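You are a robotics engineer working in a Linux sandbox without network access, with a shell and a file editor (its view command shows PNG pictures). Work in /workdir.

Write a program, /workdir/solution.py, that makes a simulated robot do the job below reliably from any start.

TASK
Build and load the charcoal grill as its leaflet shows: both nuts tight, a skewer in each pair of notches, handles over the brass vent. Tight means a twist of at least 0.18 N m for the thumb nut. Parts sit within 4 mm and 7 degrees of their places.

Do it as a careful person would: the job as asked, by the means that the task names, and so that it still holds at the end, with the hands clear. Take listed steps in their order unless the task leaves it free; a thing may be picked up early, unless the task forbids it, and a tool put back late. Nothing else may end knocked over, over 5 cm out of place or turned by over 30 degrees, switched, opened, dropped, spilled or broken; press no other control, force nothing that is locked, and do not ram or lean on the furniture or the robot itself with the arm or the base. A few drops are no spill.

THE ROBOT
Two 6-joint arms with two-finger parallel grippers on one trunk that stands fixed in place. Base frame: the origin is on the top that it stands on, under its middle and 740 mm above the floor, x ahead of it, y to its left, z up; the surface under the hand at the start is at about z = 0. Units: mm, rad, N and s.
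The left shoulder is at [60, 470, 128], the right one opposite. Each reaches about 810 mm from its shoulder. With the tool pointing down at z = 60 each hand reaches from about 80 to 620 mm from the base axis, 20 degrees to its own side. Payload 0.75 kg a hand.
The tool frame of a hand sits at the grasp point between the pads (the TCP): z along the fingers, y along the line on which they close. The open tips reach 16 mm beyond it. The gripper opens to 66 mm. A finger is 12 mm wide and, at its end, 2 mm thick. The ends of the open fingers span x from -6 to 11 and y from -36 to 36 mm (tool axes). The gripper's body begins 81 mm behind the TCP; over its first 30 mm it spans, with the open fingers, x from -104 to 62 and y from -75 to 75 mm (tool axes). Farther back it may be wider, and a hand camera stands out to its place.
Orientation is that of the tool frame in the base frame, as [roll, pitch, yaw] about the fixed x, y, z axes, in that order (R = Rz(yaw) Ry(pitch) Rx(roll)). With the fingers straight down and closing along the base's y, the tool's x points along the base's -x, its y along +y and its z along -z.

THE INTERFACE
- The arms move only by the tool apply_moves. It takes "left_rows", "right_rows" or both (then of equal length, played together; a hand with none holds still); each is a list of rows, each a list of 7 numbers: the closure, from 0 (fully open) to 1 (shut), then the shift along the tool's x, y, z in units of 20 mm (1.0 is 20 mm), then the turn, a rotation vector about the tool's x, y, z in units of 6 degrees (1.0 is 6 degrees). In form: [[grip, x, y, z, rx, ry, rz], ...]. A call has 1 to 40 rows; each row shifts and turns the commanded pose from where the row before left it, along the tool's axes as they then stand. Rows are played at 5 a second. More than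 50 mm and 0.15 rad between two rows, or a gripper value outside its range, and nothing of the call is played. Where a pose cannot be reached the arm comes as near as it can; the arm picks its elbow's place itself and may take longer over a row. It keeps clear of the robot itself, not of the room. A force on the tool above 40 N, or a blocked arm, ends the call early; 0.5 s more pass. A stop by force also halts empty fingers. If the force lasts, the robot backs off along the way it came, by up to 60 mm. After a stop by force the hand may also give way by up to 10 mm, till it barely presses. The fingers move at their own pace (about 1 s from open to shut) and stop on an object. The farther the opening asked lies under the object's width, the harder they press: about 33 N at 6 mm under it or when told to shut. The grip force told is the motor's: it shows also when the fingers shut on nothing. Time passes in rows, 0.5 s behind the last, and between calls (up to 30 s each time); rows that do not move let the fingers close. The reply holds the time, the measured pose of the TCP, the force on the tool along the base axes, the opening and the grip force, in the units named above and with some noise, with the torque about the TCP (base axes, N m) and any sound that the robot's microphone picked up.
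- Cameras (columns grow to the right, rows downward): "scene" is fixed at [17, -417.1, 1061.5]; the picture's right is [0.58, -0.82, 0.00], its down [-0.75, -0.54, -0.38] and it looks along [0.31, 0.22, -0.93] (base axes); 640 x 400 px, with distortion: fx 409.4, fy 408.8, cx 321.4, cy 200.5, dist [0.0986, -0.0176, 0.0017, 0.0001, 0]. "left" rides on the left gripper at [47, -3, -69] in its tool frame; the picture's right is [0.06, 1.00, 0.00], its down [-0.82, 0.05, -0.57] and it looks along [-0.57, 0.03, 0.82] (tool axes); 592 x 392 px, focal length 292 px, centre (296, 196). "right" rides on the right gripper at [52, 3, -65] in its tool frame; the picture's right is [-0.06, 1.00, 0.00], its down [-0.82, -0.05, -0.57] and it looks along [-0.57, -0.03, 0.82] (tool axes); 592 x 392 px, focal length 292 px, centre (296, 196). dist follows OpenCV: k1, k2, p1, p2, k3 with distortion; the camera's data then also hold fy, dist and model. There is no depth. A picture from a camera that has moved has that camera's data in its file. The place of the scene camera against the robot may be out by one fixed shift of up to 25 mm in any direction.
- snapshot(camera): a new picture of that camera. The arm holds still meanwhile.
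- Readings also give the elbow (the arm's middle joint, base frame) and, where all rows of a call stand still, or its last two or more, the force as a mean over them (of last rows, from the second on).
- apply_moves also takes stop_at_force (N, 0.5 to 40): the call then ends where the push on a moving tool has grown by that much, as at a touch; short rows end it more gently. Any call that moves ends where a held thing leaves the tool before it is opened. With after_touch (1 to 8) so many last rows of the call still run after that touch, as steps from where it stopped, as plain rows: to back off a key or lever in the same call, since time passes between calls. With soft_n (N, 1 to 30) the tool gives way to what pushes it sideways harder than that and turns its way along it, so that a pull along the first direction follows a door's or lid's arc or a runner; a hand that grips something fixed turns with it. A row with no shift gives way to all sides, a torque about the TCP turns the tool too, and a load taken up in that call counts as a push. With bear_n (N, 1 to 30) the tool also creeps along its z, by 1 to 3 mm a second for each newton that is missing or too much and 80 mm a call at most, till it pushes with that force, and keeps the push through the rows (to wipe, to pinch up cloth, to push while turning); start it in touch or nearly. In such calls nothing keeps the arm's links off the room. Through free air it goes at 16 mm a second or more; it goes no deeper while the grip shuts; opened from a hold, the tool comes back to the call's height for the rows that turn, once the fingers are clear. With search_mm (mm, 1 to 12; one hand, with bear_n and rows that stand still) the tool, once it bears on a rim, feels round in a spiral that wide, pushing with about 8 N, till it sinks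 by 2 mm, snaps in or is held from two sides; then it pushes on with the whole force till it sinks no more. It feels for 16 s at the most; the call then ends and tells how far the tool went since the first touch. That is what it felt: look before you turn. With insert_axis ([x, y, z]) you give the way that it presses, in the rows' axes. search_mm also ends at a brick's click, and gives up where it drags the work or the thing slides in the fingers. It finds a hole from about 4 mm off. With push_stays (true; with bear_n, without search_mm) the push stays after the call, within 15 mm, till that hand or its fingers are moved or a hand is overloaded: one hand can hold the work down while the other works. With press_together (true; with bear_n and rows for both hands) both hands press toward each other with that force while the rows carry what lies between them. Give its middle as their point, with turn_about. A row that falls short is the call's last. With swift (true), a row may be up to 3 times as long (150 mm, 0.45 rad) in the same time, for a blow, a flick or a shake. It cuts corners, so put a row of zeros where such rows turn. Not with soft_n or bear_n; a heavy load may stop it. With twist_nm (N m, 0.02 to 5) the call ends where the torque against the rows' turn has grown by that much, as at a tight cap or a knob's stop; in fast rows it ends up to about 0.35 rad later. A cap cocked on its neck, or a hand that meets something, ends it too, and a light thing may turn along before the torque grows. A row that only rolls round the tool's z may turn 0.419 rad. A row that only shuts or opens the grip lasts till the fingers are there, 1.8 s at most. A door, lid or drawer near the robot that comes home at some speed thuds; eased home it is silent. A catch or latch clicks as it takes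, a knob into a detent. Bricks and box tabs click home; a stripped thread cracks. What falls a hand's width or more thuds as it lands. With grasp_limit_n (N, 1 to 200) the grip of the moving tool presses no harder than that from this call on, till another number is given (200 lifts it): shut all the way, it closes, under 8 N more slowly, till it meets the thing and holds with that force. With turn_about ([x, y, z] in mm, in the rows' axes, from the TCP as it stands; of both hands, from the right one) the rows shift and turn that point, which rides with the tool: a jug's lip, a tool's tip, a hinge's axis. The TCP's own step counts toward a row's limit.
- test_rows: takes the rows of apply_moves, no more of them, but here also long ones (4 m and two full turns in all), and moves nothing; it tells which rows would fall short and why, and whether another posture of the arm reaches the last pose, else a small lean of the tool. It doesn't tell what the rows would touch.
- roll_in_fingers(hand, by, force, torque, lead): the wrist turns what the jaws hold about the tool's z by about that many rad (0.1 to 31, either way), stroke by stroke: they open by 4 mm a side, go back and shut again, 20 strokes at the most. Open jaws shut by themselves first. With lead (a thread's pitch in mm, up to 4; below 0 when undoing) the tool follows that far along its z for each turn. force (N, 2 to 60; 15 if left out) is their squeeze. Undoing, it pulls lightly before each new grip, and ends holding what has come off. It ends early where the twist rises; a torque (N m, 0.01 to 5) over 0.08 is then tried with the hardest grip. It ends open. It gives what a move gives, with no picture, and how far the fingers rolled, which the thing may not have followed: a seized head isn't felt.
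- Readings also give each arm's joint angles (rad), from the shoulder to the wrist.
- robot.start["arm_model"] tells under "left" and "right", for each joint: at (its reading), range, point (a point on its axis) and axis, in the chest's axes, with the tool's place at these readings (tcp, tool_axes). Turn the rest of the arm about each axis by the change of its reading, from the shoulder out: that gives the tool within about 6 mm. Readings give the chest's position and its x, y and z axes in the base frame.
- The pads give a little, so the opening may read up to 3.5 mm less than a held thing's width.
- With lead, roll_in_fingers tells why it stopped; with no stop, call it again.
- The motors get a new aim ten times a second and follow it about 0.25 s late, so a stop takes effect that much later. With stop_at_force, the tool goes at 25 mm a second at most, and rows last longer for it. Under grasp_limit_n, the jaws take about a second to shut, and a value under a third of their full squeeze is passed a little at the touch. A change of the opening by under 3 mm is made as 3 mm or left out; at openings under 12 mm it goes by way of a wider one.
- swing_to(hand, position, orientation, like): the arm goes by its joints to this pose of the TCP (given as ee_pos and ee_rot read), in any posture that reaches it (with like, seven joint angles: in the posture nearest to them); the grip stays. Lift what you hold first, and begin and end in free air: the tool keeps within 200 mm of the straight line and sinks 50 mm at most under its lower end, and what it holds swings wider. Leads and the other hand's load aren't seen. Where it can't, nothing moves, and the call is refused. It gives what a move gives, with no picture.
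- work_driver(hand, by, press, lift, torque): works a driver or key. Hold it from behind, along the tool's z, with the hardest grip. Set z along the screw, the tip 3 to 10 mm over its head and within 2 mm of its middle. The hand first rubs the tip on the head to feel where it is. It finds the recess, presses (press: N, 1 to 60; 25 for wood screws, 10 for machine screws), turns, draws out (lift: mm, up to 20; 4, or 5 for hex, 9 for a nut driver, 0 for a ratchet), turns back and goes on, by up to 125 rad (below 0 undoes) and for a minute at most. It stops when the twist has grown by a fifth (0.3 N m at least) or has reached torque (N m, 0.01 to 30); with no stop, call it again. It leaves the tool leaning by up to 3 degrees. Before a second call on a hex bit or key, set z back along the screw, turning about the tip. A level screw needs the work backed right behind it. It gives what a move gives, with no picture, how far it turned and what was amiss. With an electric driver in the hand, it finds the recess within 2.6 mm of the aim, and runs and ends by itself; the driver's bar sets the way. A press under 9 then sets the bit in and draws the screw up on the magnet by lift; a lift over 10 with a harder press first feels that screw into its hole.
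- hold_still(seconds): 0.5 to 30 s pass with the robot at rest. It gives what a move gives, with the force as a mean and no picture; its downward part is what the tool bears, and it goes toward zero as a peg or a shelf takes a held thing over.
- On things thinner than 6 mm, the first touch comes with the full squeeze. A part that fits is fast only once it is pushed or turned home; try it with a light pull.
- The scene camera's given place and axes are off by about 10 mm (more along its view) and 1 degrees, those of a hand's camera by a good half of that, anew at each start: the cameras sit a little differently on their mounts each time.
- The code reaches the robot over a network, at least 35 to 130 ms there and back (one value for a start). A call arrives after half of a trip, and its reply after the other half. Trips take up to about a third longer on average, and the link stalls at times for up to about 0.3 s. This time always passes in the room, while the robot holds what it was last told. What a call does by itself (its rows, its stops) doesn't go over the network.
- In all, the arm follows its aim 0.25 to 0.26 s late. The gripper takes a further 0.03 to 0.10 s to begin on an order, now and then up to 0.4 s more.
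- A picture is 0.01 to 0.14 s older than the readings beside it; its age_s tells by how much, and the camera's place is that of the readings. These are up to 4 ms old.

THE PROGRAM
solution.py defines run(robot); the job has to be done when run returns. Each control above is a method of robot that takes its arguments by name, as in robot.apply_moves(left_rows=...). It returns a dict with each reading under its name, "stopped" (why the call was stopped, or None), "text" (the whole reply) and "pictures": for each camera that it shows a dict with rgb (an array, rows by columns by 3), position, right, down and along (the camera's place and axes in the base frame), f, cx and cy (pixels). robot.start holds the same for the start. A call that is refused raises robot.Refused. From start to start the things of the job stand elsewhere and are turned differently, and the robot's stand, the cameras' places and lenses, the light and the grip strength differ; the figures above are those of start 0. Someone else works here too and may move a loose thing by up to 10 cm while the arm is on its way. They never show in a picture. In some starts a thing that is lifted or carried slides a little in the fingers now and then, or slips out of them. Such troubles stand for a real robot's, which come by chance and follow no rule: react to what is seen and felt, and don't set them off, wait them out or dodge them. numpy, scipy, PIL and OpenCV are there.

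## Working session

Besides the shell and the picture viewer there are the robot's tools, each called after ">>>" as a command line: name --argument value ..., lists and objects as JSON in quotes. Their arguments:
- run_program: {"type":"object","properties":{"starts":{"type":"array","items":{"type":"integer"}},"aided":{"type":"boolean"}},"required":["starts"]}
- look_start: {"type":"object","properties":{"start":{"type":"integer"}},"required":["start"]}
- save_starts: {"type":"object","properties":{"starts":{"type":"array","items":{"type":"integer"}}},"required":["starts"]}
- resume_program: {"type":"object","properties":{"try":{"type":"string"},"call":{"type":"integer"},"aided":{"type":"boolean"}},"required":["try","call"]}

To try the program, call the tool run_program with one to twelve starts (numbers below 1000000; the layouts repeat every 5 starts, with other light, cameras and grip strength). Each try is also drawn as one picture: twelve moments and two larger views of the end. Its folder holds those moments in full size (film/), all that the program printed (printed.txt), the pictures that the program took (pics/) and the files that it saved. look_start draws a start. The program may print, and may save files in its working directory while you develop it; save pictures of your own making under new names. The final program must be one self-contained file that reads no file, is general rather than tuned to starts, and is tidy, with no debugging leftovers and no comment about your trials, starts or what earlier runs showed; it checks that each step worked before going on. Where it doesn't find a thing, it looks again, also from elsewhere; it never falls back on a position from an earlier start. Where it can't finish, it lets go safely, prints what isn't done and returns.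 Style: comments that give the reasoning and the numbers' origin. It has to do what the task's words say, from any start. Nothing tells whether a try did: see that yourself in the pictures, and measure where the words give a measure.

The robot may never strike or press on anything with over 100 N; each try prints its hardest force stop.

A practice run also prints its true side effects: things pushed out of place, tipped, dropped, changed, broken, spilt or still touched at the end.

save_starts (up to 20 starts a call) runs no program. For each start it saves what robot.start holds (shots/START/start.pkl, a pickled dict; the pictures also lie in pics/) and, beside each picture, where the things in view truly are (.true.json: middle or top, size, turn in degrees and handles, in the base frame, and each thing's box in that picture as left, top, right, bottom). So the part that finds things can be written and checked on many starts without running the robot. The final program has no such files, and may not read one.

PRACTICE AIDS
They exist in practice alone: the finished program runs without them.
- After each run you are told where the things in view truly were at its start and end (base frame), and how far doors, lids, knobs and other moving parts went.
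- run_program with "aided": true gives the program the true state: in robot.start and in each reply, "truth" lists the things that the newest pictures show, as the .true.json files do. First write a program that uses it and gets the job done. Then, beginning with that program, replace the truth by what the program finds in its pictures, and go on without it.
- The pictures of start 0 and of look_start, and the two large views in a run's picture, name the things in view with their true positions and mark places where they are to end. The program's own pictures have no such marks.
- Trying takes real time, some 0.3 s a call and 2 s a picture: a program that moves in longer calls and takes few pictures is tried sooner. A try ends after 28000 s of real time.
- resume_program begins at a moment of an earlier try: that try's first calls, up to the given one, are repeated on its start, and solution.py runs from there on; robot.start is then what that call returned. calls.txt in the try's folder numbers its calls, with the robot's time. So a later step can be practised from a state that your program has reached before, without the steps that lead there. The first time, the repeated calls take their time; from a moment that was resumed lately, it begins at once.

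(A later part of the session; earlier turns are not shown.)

```bash
cd /workdir && ls && wc -l src/*.py && cat dev/build.py && cat dev/devrun.py && cat dev/patch.py && ls runs | tail -20
```

```text
dev
pics
runs
shots
solution.py
src
src_bak1
src_bak2
src_bak3
src_bak4
src_bak5
src_bak6
start0
v
   156 src/10_geo.py
    98 src/20_parts.py
    97 src/30_kin.py
   262 src/40_view.py
   260 src/50_find.py
   206 src/60_arm.py
   521 src/70_bench.py
   396 src/80_job.py
  1996 total
import glob,os,re
def build(out='/workdir/dev/sol.py'):
    s=''.join(open(f).read() for f in sorted(glob.glob('/workdir/src/[0-9]*.py')))
    if out.endswith('sol.py'): s+='\n\ndef dbg(*a): print(*a)\ndef dbgv(*a): pass\n'
    else: s=re.sub(r'^ *dbgv?\(.*\n','',s,flags=re.M)
    if not os.path.exists(out) or open(out).read()!=s: open(out,'w').write(s)
if __name__=='__main__':
    import sys; build(*sys.argv[1:])
"""Development harness: logs, draws and saves the state before each step."""
import sys; sys.path.insert(0,'/workdir/dev')
from h import *
import traceback,copy
import patch
class Tap:
    def __init__(s,robot): s.r=robot;s.start=robot.start;s.Refused=robot.Refused;s.n=0;s.t=0;s.seen=set();s.last=None;s.job=None;s.truth=[];s.told=[]
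    def watch(s,o):
        s.truth=[t for t in o.get('truth') or [] if t['name'] in NAMES]
        pickle.dump((s.n,o.get('truth')),open('truth.pkl','ab'))
        if s.job is None or not s.job.built: return
        for t in s.truth:
            c=np.array(t['centre']);k=NAMES[t['name']]
            d=min([norm(carry(b.T,b.shape.centre)-c) for b in s.job.things if b.kind==k],default=999)
            if d>9 and all(norm(c-p)>4 for p in s.told): s.told.append(c);sol.dbg('TRUTH differs',k,c,'yaw',t['yaw'],'tilt',t.get('tilt'),round(d))
    def __getattr__(s,n):
        f=getattr(s.r,n)
        def g(**kw):
            s.n+=1;o=f(**kw);s.t=o.get('time_s',s.t);s.last=o if n!='snapshot' else s.last
            ex=[l for l in o['text'].split('\n') if not l.startswith(('left','right','chest','time')) and n!='snapshot' and not(l in s.seen and 'so far' in l)]
            s.seen|=set(ex)
            if ex: sol.dbg('!!',n,ex)
            if n=='snapshot' and 'truth' in o: s.watch(o)
            return o
        return g
def setup(robot):
    np.set_printoptions(precision=1,legacy='1.25')
    robot=Tap(robot);f=open('dbg.txt','w');os.makedirs('v',exist_ok=True)
    def dbg(*a):
        if str(a[0])=='LAG': pickle.dump(a[1:],open('lag.pkl','ab'))
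        else: print(f'{robot.n}',*a,file=f,flush=True)
    sol.dbg=dbg
    def dbgv(vs,things,tag0):
      for k,v in enumerate(vs if isinstance(vs,list) else [vs]):
        tag=tag0+(str(k) if isinstance(vs,list) else '')
        cv2.imwrite(f'v/{robot.n:04d}_{tag}.jpg',draw(v,things,1.25)[...,::-1],[cv2.IMWRITE_JPEG_QUALITY,80])
        pickle.dump(dict(T=v.T,q=v.q,err=v.calibration.errors,B=[(b.kind,b.T) for b in things],n=robot.n),open(f'v/{robot.n:04d}_{tag}.pkl','wb'))
    sol.dbgv=dbgv
    return robot
def dump(job,robot,k):
    for a in (job.left,job.right): a.robot=None
    pickle.dump((job,k,robot.n),open(f'state{k}.pkl','wb'))
    for a in (job.left,job.right): a.robot=robot
def restore(robot):
    run,k=open('/workdir/dev/resume.txt').read().split()
    job,k,robot.n=pickle.load(open(f'/workdir/runs/{run}/state{k}.pkl','rb'))
    for a in (job.left,job.right): a.robot=robot
    for a in (job.left,job.right): a.__dict__.setdefault('at_ease',False)
    job.__dict__.setdefault('placed',None);job.__dict__.setdefault('lost_at',{})
    for b in job.things+job.room+job.own_body: b.shape=SHAPES[b.kind];b.pivot=np.eye(4)
    return job,int(str(k).split('_')[0])
def run(robot):
    robot=setup(robot);t0=time.time();cur=[0];log=sol.dbg
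    def dbg(*a):
        if str(a[0])=='TROUBLE':
            log(*a[:2]);robot.snapshot(camera='scene');dump(a[2],robot,f'{cur[0]}_{robot.n}')
        else: log(*a)
    sol.dbg=dbg
    try:
        if hasattr(patch,'fresh'): return patch.fresh(Job(robot),robot)
        if robot.start.get('time_s',1)>0:
            job,k0=restore(robot);robot.job=job
            if hasattr(patch,'main'): return patch.main(job,robot)
            if '_' in open('/workdir/dev/resume.txt').read().split()[1]: job.attempt(job.recover)
        else: job=Job(robot);k0=0;assert job.attempt(job.begin)
        robot.job=job
        for k,(kind,place) in list(enumerate(STEPS))[k0:getattr(patch,'LAST',20)]:
            cur[0]=k;dump(job,robot,k);sol.dbg('== STEP',k,kind,'t',robot.t,'real',round(time.time()-t0),'cpu',round(time.process_time()))
            if not job.attempt(job.install,kind,place): sol.dbg('GAVE UP',k);break
        job.attempt(job.withdraw);robot.snapshot(camera='scene');dump(job,robot,20);sol.dbg('== END t',robot.t,'real',round(time.time()-t0))
    except Exception: sol.dbg(traceback.format_exc())
061_start47
062_start47
063_start47
064_start47
065_start45
066_start45
067_start45
068_start45
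069_start45
070_start52
071_start55
071_start56
071_start57
071_start58
071_start60
071_start61
071_start62
071_start63
071_start64
071_start69
```

```bash
cd /workdir && cat src/80_job.py
```

```text
# ---------------------------------------------------------------- the job

# The leaflet's steps: each part and its place in the case's frame, whose -y side has the vent.
STEPS = ([("long brick", flat(54.3 * a, 53.3 * b, FLOOR)) for b in (1, -1) for a in (1, -1)]
         + [("short brick", flat(98 * a, 0, FLOOR, np.pi / 2)) for a in (1, -1)]
         + [("grate", flat(0, 0, HEARTH))]
         + [("log", flat(x, 0, HEARTH + 8, np.pi / 2)) for x in (55, -55, 0)]
         + [("clamp", flat((STUD_X - 15.5) * a, 0, CLAMP_TOP - 15, a * np.pi / 2)) for a in (1, -1)]
         + [("nut", flat(STUD_X * a, 0, CLAMP_TOP + THREAD)) for a in (1, -1)]
         + [("rest", flat(0, PIN_Y * b, CLAMP_TOP)) for b in (1, -1)]
         + [("skewer", flat(x, 0, CLAMP_TOP + 3, np.pi / 2)) for x in NOTCHES])

# How a part goes in: the turns in which it looks alike, the height over its seat from which it
# is led with care, the height down to which it feels its way, how far the aim goes on past the
# seat, how far above the seat the part may stop, and the opening that lets it go.
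Fitting = collections.namedtuple("Fitting", "turns entry feel_to press slack opening")
FITTINGS = {
    "long brick": Fitting((0, 180), HEARTH + 4 - FLOOR, None, 1.5, 4, 28),
    "short brick": Fitting((0, 180), HEARTH + 4 - FLOOR, None, 1.5, 4, 28),
    "grate": Fitting((0, 180), 54, None, 1.5, 4, 48),
    "log": Fitting((0, 180), 46, None, -4, 11, 35),  # let go early: fingers on its ribs would drag the grate
    "clamp": Fitting((0,), 13.5, 5, 1.5, 4, 65),  # it meets its stud 12.7 mm above its seat
    "nut": Fitting(range(0, 360, 30), 4, None, 1.5, 2, 36),
    "rest": Fitting((0, 180), 13, 5, 1.5, 4, 24),  # it meets the clamps' pins 12 mm above its seat
    "skewer": Fitting((0,), 9, None, -0.5, 4, 18),  # pressed down, it would see-saw on the near rest
}

# Rests lie on the clamps' pins and skewers in the rests' notches: those points, in their own parts' frames.
BEARINGS = {"rest": ("clamp", [(x, 15.5, 15) for x in (-PIN_Y, PIN_Y)]),
            "skewer": ("rest", [(x, 0, 12) for x in NOTCHES])}

# Where a part is tried when it catches: a sunflower spiral with about 1.2 mm between neighbours,
# since a clamp has 1 mm of play on its stud.
TRIALS = [(0, 0)] + [0.65 * np.sqrt(k + 1) * turn(z=2.4 * k)[:2, 0] for k in range(1, 20)]

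Track = collections.namedtuple("Track", "over near lead_in seat finish")


def rolled(T, degrees):
    """A skewer's pose, turned about its rod."""
    return T @ shift(z=ROD) @ turn(x=degrees * DEG) @ shift(z=-ROD)


def tracks(kind, place):
    """For each way round that the part may lie, its poses on the way in, in the case's frame."""
    a, b = np.sign(place[:2, 3])
    seats, found = [place @ turn(z=angle * DEG) for angle in FITTINGS[kind].turns], []
    if kind == "skewer":
        # Its rod has 16 flats. Let go on the edge between two, it would start rolling.
        seats = [rolled(place, 10), rolled(place, -10)]
    for seat in seats:
        entry = shift(z=FITTINGS[kind].entry) @ seat
        near, rise, lead_in = shift(z=10) @ entry, shift(z=17), [shift(z=2.5) @ entry]
        if kind == "long brick":
            # It comes down over the hearth and goes sideways to the wall. Two in a row have
            # only 3 mm of play, so it bears lightly on the case's end all the way.
            near, rise = shift(-4 * a, -22 * b) @ entry, shift(z=60)
            lead_in = [shift(2.5 * a, y * b) @ entry for y in (-22, -8, 1)]
            seat = shift(x=1.5 * a) @ seat
        elif kind == "short brick":
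            # It comes down askew; turning square then pushes the long bricks out to the walls.
            near, rise = shift(x=-40 * a) @ entry @ turn(z=40 * DEG), shift(z=60)
            lead_in = [shift(x=-40 * a) @ entry, entry]
        elif kind == "clamp":
            rise = shift(-45 * a, 0, 19)  # from there the camera sees the stud beside it
        elif kind == "skewer":
            lead_in = [shift(z=6) @ seat, shift(z=0.5) @ seat]
        # A nut is turned by a sixth of a turn, bearing down, so that it bites before it is let go.
        finish = [seat @ flat(0, 0, -2.5, -by) for by in np.linspace(0.1, 1, 7) if kind == "nut"]
        found.append(Track(rise @ near, near, lead_in, seat, finish))
    return found


class Job(Bench):
    """Builds and loads the grill."""

    def __init__(self, robot):
        super().__init__(robot)
        self.case = None
        self.placed = None  # the part that is in its place but not yet found good

    def begin(self):
        """Finds the kit and takes the case as the frame of the work, with the brass vent on its -y side."""
        views = self.survey()
        if "case" in self.missing:
            raise Trouble("the case was not found")
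        case = next(b for b in self.loose if b.kind == "case")
        plate = np.array([(x, -66.5, z) for x in range(-36, 37, 6) for z in (26, 47)])
        for tried in range(8):
            if tried > 1:  # the survey showed it on neither side
                views = views + self.look_at(self.right, carry(case.T, plate.mean(0)), -case.T[:3, 1])
            dbg(' vent', tried, tints(colours(views, self.scene, case, plate))["brass"].sum())
            if tints(colours(views, self.scene, case, plate))["brass"].sum() > 8:
                self.case = case
                self.loose.remove(case)
                self.built.append(case)
                return
            case.T = case.T @ turn(z=np.pi)
        raise Trouble("the vent was not seen")

    def grill(self):
        """Case, bricks and clamps as one body, and the rest of the scene."""
        firm = [b for b in self.built if b.kind in ("case", "long brick", "short brick", "clamp")]
        shape = Shape([carry(inv(self.case.T) @ b.T, solid) for b in firm for solid in b.shape.solids], 4)
        return Body("case", self.case.T, shape=shape), [b for b in self.scene if b not in firm]

    def grill_has_moved(self, view, place):
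        grill, others = self.grill()
        share = refit([view], others, grill, RESTING)
        dbg(' sight', between(self.case.T @ place, grill.T @ place) * [1, 1, 1, 57, 57, 57], support([view], others, grill))
        return (len(view.visible(grill, others)) > 40
                and (share < 0.45 or norm(((grill.T - self.case.T) @ place)[:2, 3]) > 2.5))

    def look_at_grill(self):
        return [view for side in (1, -1)
                for view in self.look_at(self.right, carry(self.case.T, (0, 0, 80)), side * self.case.T[:3, 0])]

    def locate_grill(self, views):
        """Measures the grill anew from two sides: it stands loose and may have been nudged or moved."""
        grill, others = self.grill()
        guesses = []
        for _ in range(3):
            views, grill.T = views + self.look_at_grill(), self.case.T
            share = refit(views, others, grill, RESTING, guesses)
            dbg(' grill', between(self.case.T, grill.T) * [1, 1, 1, 57, 57, 57], share)
            if share > 0.5:
                change = between(self.case.T, grill.T)
                if norm(change[:2]) + STUD_X * abs(change[5]) < 1.5:
                    change *= 0.4  # so small a change is mostly noise
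                move = self.case.T @ step(change) @ inv(self.case.T)
                for body in self.built + [self.placed] * bool(self.placed):
                    body.T = move @ body.T
                return views
            area = np.repeat(self.case.T[:2, 3], 2) + (-270, 270, -270, 270)
            guesses = [T @ turn(z=np.pi * (T[:3, 0] @ self.case.T[:3, 0] < 0))
                       for _, T in Survey(views, [], area).candidates("case", grill.shape, np.eye(4), 4)]
        raise Trouble("the grill is not to be seen")

    def room_to_build(self, body, track, grip):
        """The right arm's least leeway on the track with this grip; far below 0 if the hand would touch something."""
        arm, fitting = self.right, FITTINGS[body.kind]
        poses = [track.near, *track.lead_in, shift(z=max(0, -fitting.press)) @ track.seat]
        leeway = min(arm.leeway(arm.joints_for(self.case.T @ T @ grip)) for T in poses + track.finish[::3])
        free = leeway > -8 and self.fits(arm, body, self.case.T @ poses[-1], grip, fitting.opening - 4, -1)
        return leeway if free else leeway - 100

    def grips_for(self, body, place):
        """The best grips with which the right hand can build the part in."""
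        found, ways_in = [], tracks(body.kind, place)
        for grip in grips(body.kind):
            if grip.awkwardness > min([FAIR] + [best.awkwardness + 1.7 for best in found[:1]]):
                break
            if any(self.room_to_build(body, track, grip.T) > 2 for track in ways_in):
                found.append(grip)
        return found

    def fetch(self, kind, place):
        """Gets a part of this kind into the right hand, if need be by way of a better spot."""
        for _ in range(10):
            if kind in self.missing:
                self.search(kind)
            # One that lies amiss on the grill has to be put right; else the nearest to the right arm is best.
            parts = sorted((b for b in self.loose if b.kind == kind), key=lambda b: norm(b.T[:2, 3] - (60, -300)))
            parts = [b for b in parts if b.T[2, 3] > FLOOR - 4 and norm((b.T - self.case.T)[:2, 3]) < 140] or parts
            for body in (b for b in parts if not b.toppled):
                wanted = self.grips_for(body, place)
                for _ in range(3):
                    grip = next(self.ways_to_take(self.right, body, body.T, wanted), None)
                    if grip:
                        return self.take(self.right, body, grip)
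                    if not self.relocate(body, wanted):
                        break
            if not any(self.free_up(body) for body in parts):
                break
        raise Trouble(f"no hand gets a grip on the {kind}")

    def free_up(self, body):
        """Sets a toppled part upright, or else moves a neighbour out of its way; False if neither can be done."""
        remedy = {"long brick": self.stand_up, "short brick": self.stand_up, "rest": self.roll_up}.get(body.kind)
        if body.toppled and remedy and remedy(body):
            self.lose(body)
            return True
        gaps = {b: gap(b.shape, b.T, body.with_room) for b in self.loose
                if b is not body and not b.toppled and b.kind != "skewer"}  # food stays on its tray
        return any(self.relocate(b, grips(b.kind)[:12]) for b in sorted(gaps, key=gaps.get) if gaps[b] < 20)

    def lined_up(self, place, bearer, points):
        """The place, moved onto the line through the two bearings that belong to it."""
        near, far = sorted((min(carry(inv(self.case.T @ place) @ b.T, points), key=lambda p: abs(p[1]))
                            for b in self.built if b.kind == bearer), key=lambda p: p[0])
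        dbg(' pins', near, far)
        return place @ flat(*(near + far)[:2] * (0.25, 0.5), 0, np.arctan2(*(far - near)[1::-1]))

    def put_in(self, place):
        """Leads the part in the right hand into its place and lets go."""
        arm, body = self.right, self.right.held
        fitting, correction = FITTINGS[body.kind], np.eye(4)

        def tool_for(T):
            return self.case.T @ correction @ T @ inv(arm.hold)

        track = max(tracks(body.kind, place), key=lambda t: (min(8, self.room_to_build(body, t, inv(arm.hold))),
                                                             -abs(arm.joints_for(tool_for(t.seat))[5])))
        self.travel(arm, self.raised(arm, tool_for(track.over), 0))
        if self.grill_has_moved(self.measure_hold(arm), place):
            self.locate_grill([])
            self.travel(arm, self.raised(arm, tool_for(track.over), 0))
        if body.kind == "clamp":
            # Seen from nearly the same posture, the stud shares the arm's remaining error.
            case, others = Body("case", self.case.T), [b for b in self.scene if b is not self.case]
            fit([arm.look()], others, {case: np.r_[2, 2, FIXED[2:]]}, slack=FIXED)
            correction = inv(self.case.T) @ case.T
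            dbg(' stud', correction[:3, 3] @ place[:3, :3])
        arm.glide(tool_for(track.near), learn=True)
        view = self.measure_hold(arm)
        if body.kind == "skewer":
            # The rests have lengthwise play, so they are measured in the same picture as the skewer.
            fit([view], self.scene, {b: np.r_[2, FIXED[1:]] for b in self.built if b.kind == "rest"}, slack=FIXED)
            dbgv(view, self.things, 'rests')
        if body.kind in BEARINGS:
            correction = self.lined_up(place, *BEARINGS[body.kind]) @ inv(place)
        for T in track.lead_in:
            if "brick" not in body.kind:
                arm.settle(tool_for(T))
            elif arm.glide(tool_for(T), pace=6) > 8:
                raise Trouble(f"the {body.kind} meets something on its way in")
        goal = self.case.T @ correction @ track.seat
        dbg(' led in', between(goal, body.T))
        self.lower_into(arm, goal, fitting)
        self.placed = body
        if track.finish:
            arm.glide(*map(tool_for, track.finish))
        self.let_go(arm, fitting.opening)
        body.T = goal

    def lower_into(self, arm, goal, fitting):
        """Lowers the held part into its seat; where it catches, lifts it and tries a little aside."""
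        above = fitting.entry
        for x, y in TRIALS:
            spot = goal @ shift(x, y)
            if x or y:
                free = shift(z=min(above + 1, fitting.entry) + 2.5) @ spot @ inv(arm.hold)
                arm.glide(shift(z=6) @ arm.tool, shift(z=10) @ free)
                arm.settle(free)
            if fitting.feel_to is None or arm.feel_down(arm.held.T[2, 3] - goal[2, 3] - fitting.feel_to):
                self.lower(arm, spot, fitting.press)
            above = arm.held.T[2, 3] - goal[2, 3]
            dbg(' lowered', round(x, 1), round(y, 1), above, between(goal, arm.held.T), arm.opening)
            if above < fitting.slack:
                # The hand is down, but the part may have stayed behind, sliding in the fingers.
                self.measure_hold(arm)
                off = between(goal, arm.held.T)
                if off[2] < max(fitting.slack, 4) and norm(off[3:5]) < 8 * DEG:
                    return
        raise Trouble(f"the {arm.held.kind} does not go in")

    def misfit(self, body, place):
        """How far a part has come to rest off its place, in multiples of the 4 mm and 7 degrees allowed."""
        views = [self.right.look()]
        for _ in range(2):
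            views = self.locate_grill(views)
            goal = min((self.case.T @ place @ turn(z=t * DEG) for t in FITTINGS[body.kind].turns),
                       key=lambda T: norm(between(T, body.T)[3:]))
            middle = shift(*body.shape.centre)
            rolls = [rolled(goal, angle) for angle in (34, -34, 56, -56, 79, -79)]
            guesses = rolls if body.kind == "skewer" else beside(goal, 6)
            share = refit(views, self.scene, body, TUMBLED, guesses)
            off = between(goal @ middle, body.T @ middle)
            dbg(' placed', body.kind, off * [1, 1, 1, 57, 57, 57], share)
            dbgv(views[-3:], self.things, 'placed')
            if body.kind in ("skewer", "log"):
                off[3] = 0
            if body.kind == "long brick":
                off[0] *= 2  # it has to leave room for its neighbour
            misfit = max(norm(off[:3]) / 4, norm(off[3:]) / (7 * DEG)) if share > 0.5 else np.inf
            if misfit < 0.8:
                break
        return misfit, goal

    def install(self, kind, place):
        """Does one step of the leaflet and checks it."""
        if not self.placed:
            self.fetch(kind, place)
            self.put_in(place)
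        body = self.placed
        if kind == "nut":
            misfit, goal = 0 if self.tighten(self.right, body) else np.inf, body.T
        else:
            misfit, goal = self.misfit(body, place)
        self.placed = None
        if misfit == np.inf:
            self.lose(body)
        if misfit > 2 or misfit > 1 and any(self.ways_to_take(self.right, body, body.T, self.grips_for(body, place))):
            raise Trouble(f"the {kind} does not sit in its place")
        if misfit > 1:
            print(f"A {kind} sits a little off its place, where the fingers can't get at it.")
        body.T = goal
        self.loose.remove(body)
        self.built.append(body)

    def tighten(self, arm, nut):
        """Screws a started nut down till it lies on its clamp and has twice borne the full twist.

        Returns False if the nut is not on its stud.
        """
        borne, spread = 0, np.array([2, 2, 3, 1e-3, 1e-3, 1e-3])
        for _ in range(12):
            views = [arm.look()]
            if refit(views, self.scene, nut, spread) < 0.5:
                nut.T = self.case.T @ shift(np.sign((inv(self.case.T) @ nut.T)[0, 3]) * STUD_X, 0, nut.T[2, 3])
                views = self.locate_grill(views)
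                if refit(views, self.scene, nut, spread) < 0.5:
                    return False
            height = nut.T[2, 3] - CLAMP_TOP
            dbg(' nut', (inv(self.case.T) @ nut.T)[:3, 3], height, borne, support(views, self.scene, nut))
            dbgv(views[0], self.things, 'nut')
            if borne > 1 and height < THREAD / 2:
                # The nut drags its clamp round by a few degrees, and with it the pins for the rests.
                clamp = min((b for b in self.built if b.kind == "clamp"), key=lambda b: norm((b.T - nut.T)[:3, 3]))
                dbg(' clamp', (before := clamp.T)[:3, 3])
                refit(self.locate_grill(views), self.scene, clamp, RESTING / 10)
                dbg(' clamp', between(before, clamp.T) * [1, 1, 1, 57, 57, 57])
                return True
            # The wrist's axis goes through the nut, as upright as the elbow's room allows.
            upright = shift(*nut.T[:3, 3] + (0, 0, 2)) @ DOWN @ shift(z=-16)
            T = self.raised(arm, upright @ turn(z=-arm.joints_for(upright)[5]), 0)
            arm.set_fingers(40)
            self.travel(arm, self.raised(arm, T, 20))
            arm.settle(T)
            if borne or self.run_down(arm, nut):
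                arm.spin(-1)
                borne = borne + 1 if arm.twist() else 0
            arm.glide(self.raised(arm, arm.tool @ turn(z=-arm.q[5] / 2), 25))
        raise Trouble("a nut does not get tight")

    @staticmethod
    def run_down(arm, nut):
        """Turns the nut by up to three full strokes of the wrist; True if it begins to resist."""
        start = arm.tool
        for _ in range(3):
            arm.spin(-2.7)
            arm.set_fingers(0)
            resists = arm.spin(2.7, PITCH, twist_nm=0.12)
            dbg('  stroke', arm.q[5], arm.opening, (arm.tool - nut.T)[:3, 3], bool(resists))
            nut.T = shift(z=-PITCH * (arm.q[5] + 2.7) / (2 * np.pi)) @ nut.T
            arm.set_fingers(40)
            # A hand that has crept off the stud's axis would drag the loose case along.
            if resists or norm((arm.tool - start)[:2, 3]) > 2:
                break
        return bool(resists)

    # ---- coping with trouble

    def recover(self):
        """Gets both hands empty and clear, and finds again what has fallen."""
        for arm in (self.right, self.left):
            arm.wait(1)
            body = arm.held
            if body and not arm.lost_hold and body is not self.placed:
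                self.lift_clear(arm)
                self.put_aside(arm)
                continue
            arm.held = None
            arm.set_fingers(min(arm.opening + 12, 66) if arm.closure == 1 else arm.opening)
            self.lift_clear(arm)
            if body and body is not self.placed:
                self.lose(body)

    def attempt(self, action, *arguments):
        """Tries an action till it works, recovering after each trouble; False if it never does."""
        for tried in range(8):
            try:
                if tried:
                    self.recover()
                action(*arguments)
                return True
            except (Trouble, self.right.robot.Refused) as trouble:
                dbg('TROUBLE', trouble, self)
                print(f"Trouble: {trouble}.")
        return False

    def withdraw(self):
        self.recover()
        self.park(self.right)
        self.park(self.left)


def run(robot):
    job, steps = Job(robot), list(STEPS)
    if job.attempt(job.begin):
        while steps and job.attempt(job.install, *steps[0]):
            steps.pop(0)
    job.attempt(job.withdraw)
    print("Not done: " + ", ".join(kind for kind, _ in steps) if steps else "The grill is built and loaded.")
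```

```bash
cd /workdir && sed -n 1,290p src/70_bench.py
```

```text
# ---------------------------------------------------------------- both arms at the table

KIT = ["case", "grate"] + ["long brick", "skewer"] * 4 + ["log"] * 3 + ["short brick", "clamp", "nut", "rest"] * 2
TABLE = np.array([20, 820, -700, 480])  # the area within the arms' reach: x from, to, y from, to
CARRY_HEIGHT = 90  # hands and loads travel above the tallest loose part, a standing brick
EDGE_HELD = {"skewer": 0.1, "log": 0.04, "clamp": 0.04}  # held by edges, these may roll so far (rad)
PADS = (2, 0, 11)  # where the fingers hold a part, in the tool frame
FORK = 44  # the opening with which two fingertips push a thing straight
ELBOW_ROOM = 112  # from shoulder to wall, what the right arm needs to reach all of the kit

Grip = collections.namedtuple("Grip", "awkwardness T opening")
FAIR = 3  # the greatest awkwardness of a grip that is fit to build with


@functools.lru_cache(maxsize=None)
def grips(kind):
    """Tool poses in the part's frame with their openings, the least awkward first."""
    part, found = PARTS[kind], []
    for yaw, pitch, lean, slide, opening in itertools.product(
            part.turns, (0, 7, -7, 15, -15, 25, -25, 35, -35, 48, -48), range(-part.lean, part.lean + 1, 3),
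            {part.slide * k / 2 for k in range(-2, 3)}, part.openings):
        if opening * np.sin(abs(lean) * DEG) > 9:  # the higher finger would pass over a low part
            continue
        T = (flat(*part.tips, yaw * DEG) @ shift(x=slide) @ DOWN
             @ turn(x=lean * DEG) @ turn(y=pitch * DEG) @ shift(-2, 0, -16))
        lowest = carry(T, np.vstack(finger_solids(opening)))[:, 2].min()
        # Only a skewer shows in the fingers how far a leaning grip has rolled it.
        makeshift = abs(slide) > 40 or (lean != 0 and kind != "skewer")
        found.append(Grip(abs(pitch) / 15 + abs(lean) / 9 + abs(slide) / 25 + FAIR * makeshift,
                          shift(z=max(0, 2 - lowest)) @ T, opening))
    return sorted(found, key=lambda grip: (grip.awkwardness, -grip.opening))


def squared(kind, grip, hold):
    """A part's pose in the tool frame once the fingers have centred it and squared it to their pads."""
    pads = shift(*carry(grip.T, PADS))
    across = hold[:3, :3] @ unit(grip.T[:3, 1] * (1, 1, 0.5 * (kind in EDGE_HELD)))
    squaring = turn(*np.cross(across, (0, 1, 0)))
    return pose((hold @ pads)[:3, 3] * (1, 0, 1), (squaring @ hold)[:3, :3]) @ inv(pads)


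def fingertips(lean, yaw, pitch=0):
    """The tool's pose with the ends of its fingers at the origin and its body leaning toward -y, in degrees."""
    return turn(x=lean * DEG) @ turn(z=yaw * DEG) @ DOWN @ turn(y=pitch * DEG) @ shift(-3.5, 0, -16)


def sides(body):
    """Frames on the table under a part's middle, with their y toward a long side, an end, and so on."""
    return [flat(*carry(body.T, body.shape.centre)[:2], 0, yaw_of(body.T) + k * np.pi / 2) for k in range(4)]


class Bench:
    """Knows what lies where, and moves the arms between those things."""

    def __init__(self, robot):
        self.right, self.left = Arm(robot, "right"), Arm(robot, "left")
        self.random = np.random.default_rng(0)
        self.loose, self.built = [], []
        self.lost_at = {}  # for each kind, where one last went missing
        self.own_body = [Body("mast", np.eye(4)), *[Body("arm stand", shift(60, y)) for y in (-470, 470)]]
        # Till the room has been measured, it is taken to be cramped.
        self.room = [Body("clutter", shift(z=130)), Body("wall", flat(590, 0)),
                     Body("wall", flat(0, -555, 0, -np.pi / 2))]
        self.right.elbow_room = ELBOW_ROOM - 4

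    @property
    def things(self):
        return self.built + self.loose

    @property
    def scene(self):
        return self.things + [b for b in self.room if b.kind == "leaflet"]

    @property
    def obstacles(self):
        return self.things + self.room + self.own_body

    @property
    def missing(self):
        return list((collections.Counter(KIT) - collections.Counter(b.kind for b in self.things)).elements())

    def other(self, arm):
        return self.left if arm is self.right else self.right

    # ---- finding a way

    def clearance(self, T, opening, load=None, hold=None, load_counts=True):
        """How far a hand at T, and the load that it holds, stay from everything else."""
        others = [b for b in self.obstacles if b is not load]
        movers = [(hand_shape(round(opening)), T)] + ([(load.shape, T @ hold)] if load and load_counts else [])
        return min(gap(shape, at, body) for shape, at in movers for body in others)

    def lowest(self, arm, T):
        points = carry(T, hand_shape(round(arm.opening)).corners)
        if arm.held:
            points = np.vstack([points, carry(T @ arm.hold, arm.held.shape.corners)])
        return points[:, 2].min()

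    def raised(self, arm, T, by):
        """The tool pose so far above T, leaning about the fingertips where the arm needs that."""
        radial = unit((T - arm.calibration.shoulder)[:2, 3])
        tips = shift(*carry(T, (0, 0, 16)))
        options = []
        for lean in np.array([0, -3, 3, -6, 6, -10, 10, -15, 15]) * DEG:
            options.append(shift(z=by) @ tips @ turn(-lean * radial[1], lean * radial[0]) @ inv(tips) @ T)
            if arm.reaches(options[-1]):
                return options[-1]
        return max(options, key=lambda P: arm.leeway(arm.joints_for(P)))

    def detours(self, arm, goal, tries):
        """Yields postures to go by: the goal itself, then ever higher above both ends, then any nearby."""
        yield goal
        for by, q in itertools.product((25, 60, 110), (arm.q, goal)):
            yield arm.joints_for(self.raised(arm, arm.calibration.tool(q), by))
        for _ in range(tries):
            bend = self.random.normal((0, 0, -0.1, 0, 0, 0), (0.15, 0.25, 0.2, 0.15, 0.2, 0.5))
            bend[2] -= 1.3 * bend[1]  # the elbow opens as the shoulder goes forward, which keeps the height
            yield arm.q + (goal - arm.q) * np.clip(self.random.uniform(-0.3, 1.3), 0, 1) + bend

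    def route(self, arm, goal, tries=800):
        """Postures that lead to the goal posture clear of everything, or None."""
        def room_at(q):
            T = arm.calibration.tool(q)
            return self.clearance(T, arm.opening, arm.held, arm.hold), self.lowest(arm, T), arm.leeway(q)

        def passable(a, b):
            way = np.linspace(b, a, int(np.abs((b - a) * (20, 20, 20, 10, 10, 5)).max()) + 2, endpoint=False)
            return all((room_at(q) >= needed).all() for q in way)

        needed = np.min([(15, CARRY_HEIGHT, 0), room_at(arm.q), room_at(goal)], axis=0) - 3
        # Paths grow from both ends till one posture is reached from both.
        trees = [[arm.q]], [[goal]]
        for via in self.detours(arm, goal, tries):
            joined = []
            for tree in trees:
                nearest = sorted(tree, key=lambda path: norm((path[-1] - via)[:5]))[:4]
                for path in sorted(nearest, key=len):
                    if passable(path[-1], via):
                        tree.append(path + [via])
                        joined.append(path)
                        break
            if len(joined) == 2:
                return joined[0][1:] + [via] * (via is not goal) + joined[1][::-1]
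        return None

    @staticmethod
    def rest_posture(arm):
        return arm.joints_for(shift(380, 380 * arm.outward, 220) @ DOWN)

    def go(self, arm, goal):
        postures = self.route(arm, goal)
        if postures is None:
            raise Trouble(f"the {arm.side} arm finds no free way")
        arm.swing(postures)

    def travel(self, arm, T):
        self.park(self.other(arm))
        self.go(arm, arm.joints_for(T))
        arm.reset_aim()

    def park(self, arm):
        if np.abs(arm.q - self.rest_posture(arm)).max() > 0.2:
            self.go(arm, self.rest_posture(arm))

    # ---- looking

    def look_at(self, arm, point, side=None):
        """A picture of the point from some free viewpoint, toward `side` of it if given; or no picture."""
        self.park(self.other(arm))
        if arm.closure and not arm.held:
            arm.set_fingers(66)
        for _ in range(3000):
            yaw, pitch, roll, distance = self.random.uniform((-np.pi, -0.6, -0.3, 220), (np.pi, 0.5, 0.3, 340))
            eye = arm.calibration.mount[:3, 3] + distance * np.array([-0.3, 0, 0.95])
            T = flat(*point, yaw) @ turn(y=pitch) @ DOWN @ turn(x=roll) @ shift(*-eye)
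            q = arm.joints_for(T)
            if (arm.leeway(q) > 0 and T[1, 3] < 340 and self.lowest(arm, T) > 140
                    and (side is None or unit(carry(T, arm.calibration.mount[:3, 3]) - point) @ side > 0.3)
                    and self.clearance(T, arm.opening, arm.held, arm.hold) > 12):
                postures = self.route(arm, q, 4)
                if postures:
                    arm.swing(postures)
                    view = arm.look()
                    if arm.held:
                        view.mask |= view.silhouette(arm.held.shape.solids, arm.held.T, 6)
                    return [view]
        return []

    def nearest_arm(self, point):
        return self.left if point[1] > 40 else self.right

    def sweep(self, every=1):
        """Pictures of the whole table, each arm covering its side."""
        targets = ([(self.right, x, y) for y in (-480, -400, -280, -160, -60, 30) for x in (230, 340, 470)]
                   + [(self.left, x, y) for y in (270, 170, 70, -60) for x in (200, 350, 480)])
        return [view for arm, x, y in targets[self.random.integers(every)::every]
                for view in self.look_at(arm, (x, y, 20))]

    def survey(self):
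        """Looks the table over from many postures, which also calibrates arms and cameras."""
        views, calibrations = self.sweep(), [self.right.calibration, self.left.calibration]
        calibrate_by_features(views, calibrations)
        self.room[1:2] = Survey(views, [], TABLE).room()
        for more in (True, True, False):
            self.adopt(views, discover(views, self.loose + self.room[1:-1] + self.own_body, self.missing, TABLE))
            if not (self.missing and more):
                break
            views += self.sweep(2)
        for _ in range(2):
            fit(views, self.scene, {b: ROUGHLY if b.kind == "skewer" else RESTING for b in self.loose},
                calibrations=calibrations)
        self.room = Survey(views, [], TABLE).room()
        # The sill is judged only from the table's edge: keep 12 mm more from it, as far as the job allows.
        room = -carry(inv(self.room[-1].T) @ self.right.calibration.shoulder, self.right.calibration.errors[6:9])[0]
        self.right.elbow_room = np.clip(ELBOW_ROOM, room - 12, room)
        dbg('survey', len(views), 'elbow room', self.right.elbow_room, self.missing, [(b.kind, b.T[:3, 3].round(), round(yaw_of(b.T) / DEG), round(float(support(views, self.scene, b)[0]), 2) if b in self.loose else 0) for b in self.loose + self.room])
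        return views

    def adopt(self, views, found):
        """Adds parts that have been found to the loose ones."""
        self.loose += found
        for body in found:
            body.T = flat(*body.T[:2, 3], body.T[2, 3] * (body.kind == "skewer"), yaw_of(body.T))
            if body.kind == "clamp":  # only its hole and pins show which way round it lies
                others = [b for b in self.scene if b is not body]
                body.T = max(body.T, body.T @ turn(z=np.pi), key=lambda T: support(views, others, Body("clamp", T)))
            dbg('found', body.kind, body.T[:3, 3], yaw_of(body.T) / DEG) if len(found) < 5 else 0

    def gone(self, views, body):
        """Whether the views show plainly that a part no longer lies where it is believed to."""
        views = [v for v in views if norm((v.T - body.T)[:2, 3]) < 220]
        others = [b for b in self.scene if b is not body]
        share, count = support(views, others, body)
        return count > 60 and share < 0.3 and refit(views, others, Body(body.kind, body.T), RESTING / 10) < 0.6

    def search(self, kind):
        """Looks for a part, round the point where it was last and then all over, and for whatever else has moved."""
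        views, near = [], self.lost_at.get(kind)
        for radius in (None, None) if near is None else (60, 150, None):
            if radius:
                for angle in self.random.uniform(0, 2) + np.arange(4) * np.pi / 2:
                    point = np.clip(near + radius * turn(z=angle)[:3, 0], (140, -500, 20), (520, 330, 20))
                    views += self.look_at(self.nearest_arm(near), point)
                area = np.repeat(near[:2], 2) + (radius + 100 + SHAPES[kind].radius) * np.array([-1, 1, -1, 1])
            else:
                views, area = views + self.sweep(2), TABLE
            for body in [b for b in self.loose if self.gone(views, b)]:
                self.forget(body)
            dbg('searching', self.missing, near)
            self.adopt(views, discover(views, self.obstacles, self.missing, area))
            for lost in [k for k in self.missing if k in self.lost_at and len(views) > 4]:
                self.loose += discover_fallen(views, self.obstacles, self.built, lost, self.lost_at[lost], self.random)
            dbgv(views[-4:], self.things, 'search')
            if kind not in self.missing:
                return

    def forget(self, body):
        self.loose.remove(body)
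        self.lost_at[body.kind] = carry(body.T, body.shape.centre)

    def lose(self, body):
        self.forget(body)
        self.search(body.kind)

    def check(self, arm, body):
        """Measures a part anew from where the hand is, and makes sure that nothing near it has been moved."""
        views, before = [arm.look()], body.T
        if refit(views, self.scene, body, RESTING, beside(before, 6)) < 0.5:
            body.T, moved = before, [body]
        else:
            moved = [b for b in self.loose if self.gone(views, b)]
        dbg(' check', body.kind, between(before, body.T), [(b.kind, *np.round(support(views, self.scene, b), 2).tolist()) for b in self.loose if norm((b.T - body.T)[:3, 3]) < 150])
        dbgv(views[0], self.things, 'check')
        if moved:
            self.lose(moved[0])
            raise Trouble(f"a {moved[0].kind} was not where it had been")

    def lift_clear(self, arm):
        """Raises the hand and its load straight up to where they may travel."""
        T = arm.tool
        above = {by: self.raised(arm, T, by) for by in range(max(0, int(CARRY_HEIGHT - self.lowest(arm, T))), 140, 5)}
        by = max((by for by in above if arm.reaches(above[by], -2)), default=0,
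                 key=lambda by: min(12, self.clearance(above[by], arm.opening, arm.held, arm.hold)))
        if by or not arm.reaches(T, -4):
            arm.glide(self.raised(arm, T, by / 2), self.raised(arm, T, by), pace=15)

    # ---- taking and putting down
```

```bash
cd /workdir && sed -n 291,521p src/70_bench.py
```

```text
    def fits(self, arm, body, at, grip, opening, margin):
        """Whether the hand can come down on, and rise from, the part if that lies `at`."""
        T, rise = at @ grip, max(CARRY_HEIGHT - at[2, 3], 35)
        poses = itertools.chain([T, at @ shift(z=10) @ grip], (self.raised(arm, T, by) for by in (rise / 2, rise)))
        return carry(T, hand_shape(round(opening)).corners)[:, 2].min() > -2 and all(
            arm.reaches(P) and self.clearance(P, opening, body, load_counts=False) > margin for P in poses)

    def ways_to_take(self, arm, body, at, options, margins=(4, 1.5)):
        """Yields those of the grips that the arm has on the part: fair ones first, and roomy ones."""
        for makeshift, margin, grip in itertools.product((False, True), margins, options):
            if makeshift == (grip.awkwardness > FAIR) and self.fits(arm, body, at, grip.T, grip.opening, margin):
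                yield grip

    def handiest(self, body, at, options):
        """A few of the best grips that either arm has on the part, each with its arm."""
        return sorted(((arm, grip) for arm in (self.left, self.right)
                       for grip in itertools.islice(self.ways_to_take(arm, body, at, options), 3)),
                      key=lambda way: way[1].awkwardness)

    def take(self, arm, body, grip):
        """Picks the part up, looking at it twice more on the way down."""
        part = PARTS[body.kind]
        dbg(' grip', arm.side, grip.opening, (np.arcsin(grip.T[2, :2]) / DEG).round(), carry(grip.T, (2, 0, 16)).round())
        over = shift(z=body.shape.high[2] - part.tips[2] + 4)
        T = body.T @ over @ grip.T
        self.travel(arm, self.raised(arm, T, max(35 - over[2, 3], CARRY_HEIGHT + 10 - carry(T, (0, 0, 16))[2])))
        arm.set_fingers(grip.opening, part.squeeze)
        self.check(arm, body)
        arm.settle(body.T @ over @ grip.T, 1.5)
        self.check(arm, body)
        arm.settle(body.T @ grip.T, 1.0)
        arm.set_fingers(0, part.squeeze)
        dbg(' gripped', body.kind, arm.opening)
        if not -5 < arm.opening - part.width < 3.5:
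            arm.set_fingers(grip.opening)
            raise Trouble(f"the fingers missed the {body.kind}")
        arm.held, arm.origin = body, body.T
        arm.hold = squared(body.kind, grip, inv(arm.tool) @ body.T)
        self.lift_clear(arm)
        self.measure_hold(arm)

    def measure_hold(self, arm):
        """Looks whether the part has sunk or swivelled between the pads; returns the picture."""
        view, body = arm.look(), arm.held
        seen = Body(body.kind, body.T, shift(*carry(inv(arm.hold), PADS)))
        others = [b for b in self.scene if b is not body]
        # Steps are written along the pads, across them and upward, and sorted into the part's axes.
        order = [0, 1, 2, 3, 4, 5] if abs(arm.hold[1, 1]) > 0.7 else [1, 0, 2, 4, 3, 5]
        spread = np.array([0.15, 0.7, 3, EDGE_HELD.get(body.kind, 0.015), 0.06, 0.015])[order]
        guesses = [seen.moved(np.array([0, 0, -sunk, 0, swivel, 0])[order])
                   for sunk, swivel in ((5, 0), (0, 0), (10, 0), (0, 0.15), (0, -0.15))]
        unmoved = refit([view], others, seen, np.r_[0.2, 0.2, 0.15, FIXED[3:]], [], [COARSE_TO_FINE])
        seen.T = guesses[0]
        moved = refit([view], others, seen, spread, guesses[1:])
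        dbg(' hold', body.kind, between(body.T, seen.T) * [1, 1, 1, 57, 57, 57] * (moved > max(unmoved + 0.2, 0.4)), round(float(unmoved), 2), round(float(moved), 2), arm.opening)
        # From so near the camera errs by more than the grip did, so a change has to fit far better.
        if moved > max(unmoved + 0.2, 0.4):
            body.T, arm.hold = seen.T, inv(arm.tool) @ seen.T
        dbgv(view, self.things, 'hold')
        if max(moved, unmoved) < 0.4:
            raise Trouble(f"the {body.kind} does not lie right in the fingers")
        return view

    @staticmethod
    def lower(arm, goal, press):
        """Lowers the held part onto its goal; returns how far above the goal it has stopped."""
        left = arm.held.T[2, 3] - goal[2, 3]
        while True:
            aim = max(left - 12, -press)
            arm.glide(shift(z=aim) @ goal @ inv(arm.hold), pace=5)
            before, left = left, arm.held.T[2, 3] - goal[2, 3]
            if aim == -press or left > before - 6:
                return left

    def let_go(self, arm, opening):
        arm.set_fingers(opening, PARTS[arm.held.kind].squeeze)
        arm.held = None
        self.lift_clear(arm)

    def free_spots(self, body):
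        """Yields poses for the part on the open table between the arms, the handiest first."""
        points = sorted(itertools.product(range(120, 400, 20), range(-60, 141, 20)),
                        key=lambda p: np.hypot(p[0] - 60, 470 + abs(p[1])) + 0.5 * max(0, 200 - p[0]))
        for (x, y), yaw, flip in itertools.product(points, (0, 30, -30, 60, -60, 90), (0, 1)):
            spot = flat(x, y, 0, yaw * DEG + np.pi * (flip + (body.T[0, 0] < 0)))
            if all(gap(body.shape, spot, b.with_room) > 20 for b in self.scene + self.own_body if b is not body):
                yield spot

    def relocate(self, body, wanted):
        """Brings the part to where the right hand has a wanted grip on it; False if neither arm can."""
        ways = self.handiest(body, body.T, grips(body.kind))
        for allowance, (arm, grip) in itertools.product((0.5, FAIR), ways):
            options = [g for g in wanted if g.awkwardness <= wanted[0].awkwardness + allowance]
            carrying = inv(squared(body.kind, grip, inv(grip.T)))
            for spot in itertools.islice(self.free_spots(body), 300):
                if (self.fits(arm, body, spot, carrying, PARTS[body.kind].width + 10, 8)
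                        and next(self.ways_to_take(self.right, body, spot, options, [8]), None)):
                    self.take(arm, body, grip)
                    self.put_down(arm, spot)
                    return True
        return False

    def put_aside(self, arm):
        """Lays the held part on a free spot, or back where it came from."""
        body, grip = arm.held, inv(arm.hold)
        spots = [] if body.kind == "skewer" else self.free_spots(body)  # food goes back on its tray
        self.put_down(arm, next((s for s in spots if self.fits(arm, body, s, grip, arm.opening + 10, 8)), arm.origin))

    def put_down(self, arm, spot):
        body = arm.held
        dbg(' spot', spot[:2, 3], round(yaw_of(spot) / DEG))
        self.travel(arm, self.raised(arm, spot @ inv(arm.hold), CARRY_HEIGHT))
        with contextlib.suppress(Trouble):  # it has to go down however it lies
            self.measure_hold(arm)
        T = spot @ inv(arm.hold)
        arm.glide(self.raised(arm, T, CARRY_HEIGHT / 2), shift(z=6) @ T, pace=15, learn=True)
        self.lower(arm, spot, 2)
        self.let_go(arm, PARTS[body.kind].width + 10)
        body.T = flat(*body.T[:2, 3], spot[2, 3], yaw_of(body.T))

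    # ---- setting up what has toppled

    def free_path(self, arm, body, opening, paths):
        """The first of the tool's paths that, kept 4.5 mm over the table, touches nothing but the part; or None."""
        for path in paths:
            path = [shift(z=max(0, 4.5 - carry(T, hand_shape(opening).corners)[:, 2].min())) @ T for T in path]
            if all(self.fits(arm, body, np.eye(4), T, opening, 1) for T in path):
                return path
        return None

    def descend(self, arm, opening, T):
        arm.set_fingers(opening)
        self.go(arm, arm.joints_for(self.raised(arm, T, CARRY_HEIGHT)))
        arm.reset_aim()
        arm.settle(T, 1.2)

    def roll_up(self, rest):
        """Takes a rest that lies on its side and sets it down past its balance, which is at 47 degrees.

        Where the grip doesn't allow that, the rest is first brought to the open table as it lies.
        """
        frame = min(sides(rest), key=lambda F: F[:, 1] @ rest.T[:, 2])  # its y points to the foot
        ways = self.handiest(rest, frame, [grip for grip in grips("rest") if grip.opening > 30])
        spots = (s for s in self.free_spots(rest)
                 if any(self.ways_to_take(self.right, rest, s, grips("rest")[:2], [8])))
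        for roll, (arm, grip), spot in itertools.product((55, 0), ways, spots):
            hold = squared("rest", grip, inv(grip.T))
            down, away = (spot @ shift(0, y, z) @ turn(x=-roll * DEG) @ shift(y=-10) @ inv(hold)
                          for y, z in ((0, 2), (roll / 2, 10)))
            if all(self.fits(arm, rest, np.eye(4), T, 26, 8) for T in (down, away)):
                dbg(' rolling', roll, arm.side, spot[:2, 3], yaw_of(spot) / DEG, grip.awkwardness)
                self.park(self.other(arm))
                self.descend(arm, grip.opening, frame @ grip.T)
                arm.set_fingers(0)
                arm.held, arm.origin, arm.hold = rest, rest.T, hold @ inv(frame) @ rest.T
                self.lift_clear(arm)
                self.descend(arm, 0, down)
                arm.set_fingers(26)
                arm.held = None
                arm.glide(away, pace=3)
                self.lift_clear(arm)
                return True
        return False

    def way_to_raise(self, brick, frame):
        """Each arm's path to an end of a flat brick at this frame, and up with its -y side; or None."""
        if abs(frame[0, 0]) > 0.25:  # the arms' soft waists let them press only toward each other
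            return None
        paths = {}
        for arm in (self.right, self.left):
            end = arm.outward * np.sign(frame[1, 0])
            # An aim 6 mm deep in each end gives about 10 N. The brick is lifted till it hangs, and set down.
            way = [(11, -29, 9), (0, -29, 9), (-3, -29, 9), *np.linspace((-6, -29, 9), (-6, 0, 74), 18),
                   (-6, 0, 71), (-6, 0, 68), (-3, 0, 67), (2, 0, 67), (11, 0, 67)]
            paths[arm] = self.free_path(arm, brick, 0, (
                [frame @ flat(end * (brick.shape.high[0] + out), y, z, end * np.pi / 2) @ fingertips(lean, yaw)
                 @ shift(x=-5) for out, y, z in way] for lean in (27, 24) for yaw in (-60, -120, -45, -135)))
            if not paths[arm]:
                return None
        return paths

    def stand_up(self, brick):
        """A flat brick is too wide for the jaws, so it is pinched between both hands and swings upright."""
        paths = next(filter(None, (self.way_to_raise(brick, frame) for frame in sides(brick)[::2])), None)
        if not paths:
            return self.shove(brick)
        dbg(' tipping', [p[0][2, :3] for p in paths.values()])
        self.park(self.left)
        for arm, path in paths.items():
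            self.descend(arm, 0, path[0])
            arm.glide(path[1], pace=4)
        along, leads = sides(brick)[0][:3, 0], np.zeros((2, 3))
        for poses in list(zip(*paths.values()))[2:]:
            for arm, T, lead in zip(paths, poses, leads):
                arm.swing([arm.joints_for(shift(*lead.clip(-20, 20)) @ T)])
                miss = (T - arm.tool)[:3, 3]
                lead += (miss - miss @ along * along) / 2
                dbg('  pinch', arm.side, miss, lead, getattr(arm.robot, 'last', {}).get(arm.side + '_ft_force'))
        for arm in paths:
            self.lift_clear(arm)
        return True

    def shove(self, brick):
        """Pushes a flat brick, straight or in a curve, to where both hands get at it, or nearer to that."""
        def remoteness(T):
            return np.hypot(norm(T[:2, 3] - (130, 50)), 100 * np.arcsin(abs(T[0, 0])))

        options, frames = [], sides(brick)
        for (frame, half), veer in itertools.product(zip(frames, (39, brick.shape.high[0]) * 2), (0, 4, -4, 8, -8)):
            way = [frame @ shift(y=-6), frame]
            for _ in range(6):
                way = way + [way[-1] @ turn(z=veer * DEG) @ flat(0, 25, 0, veer * DEG)]
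                move = way[-1] @ inv(frame)
                if any(gap(brick.shape, move @ brick.T, b) < 0 for b in self.obstacles if b is not brick):
                    break
                done = any(self.way_to_raise(brick, move @ F) for F in frames[::2])
                if done or remoteness(move @ frames[0]) < remoteness(frames[0]) - 10:
                    options.append((not done, remoteness(move @ frames[0]), [
                        [T @ shift(0, -half - 7, 6) @ fingertips(lean, yaw) @ turn(x=tilt * DEG) for T in way]
                        for tilt in (0, 12, -12) for lean in (10, 0, 25, 40) for yaw in (90, -90)]))
        for (*_, paths), arm in itertools.product(sorted(options, key=lambda o: o[:2]), (self.right, self.left)):
            path = self.free_path(arm, brick, FORK, paths)
            if path:
                dbg(' nudge', arm.side, path[-1][:3, 3] - path[0][:3, 3], path[0][:3, 2], between(np.eye(4), path[-1] @ inv(path[1])))
                self.park(self.other(arm))
                self.descend(arm, FORK, path[0])
                arm.glide(*path[1:], pace=4)
                brick.T = path[-1] @ inv(path[1]) @ brick.T
                self.lift_clear(arm)
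                return True
        return False
```

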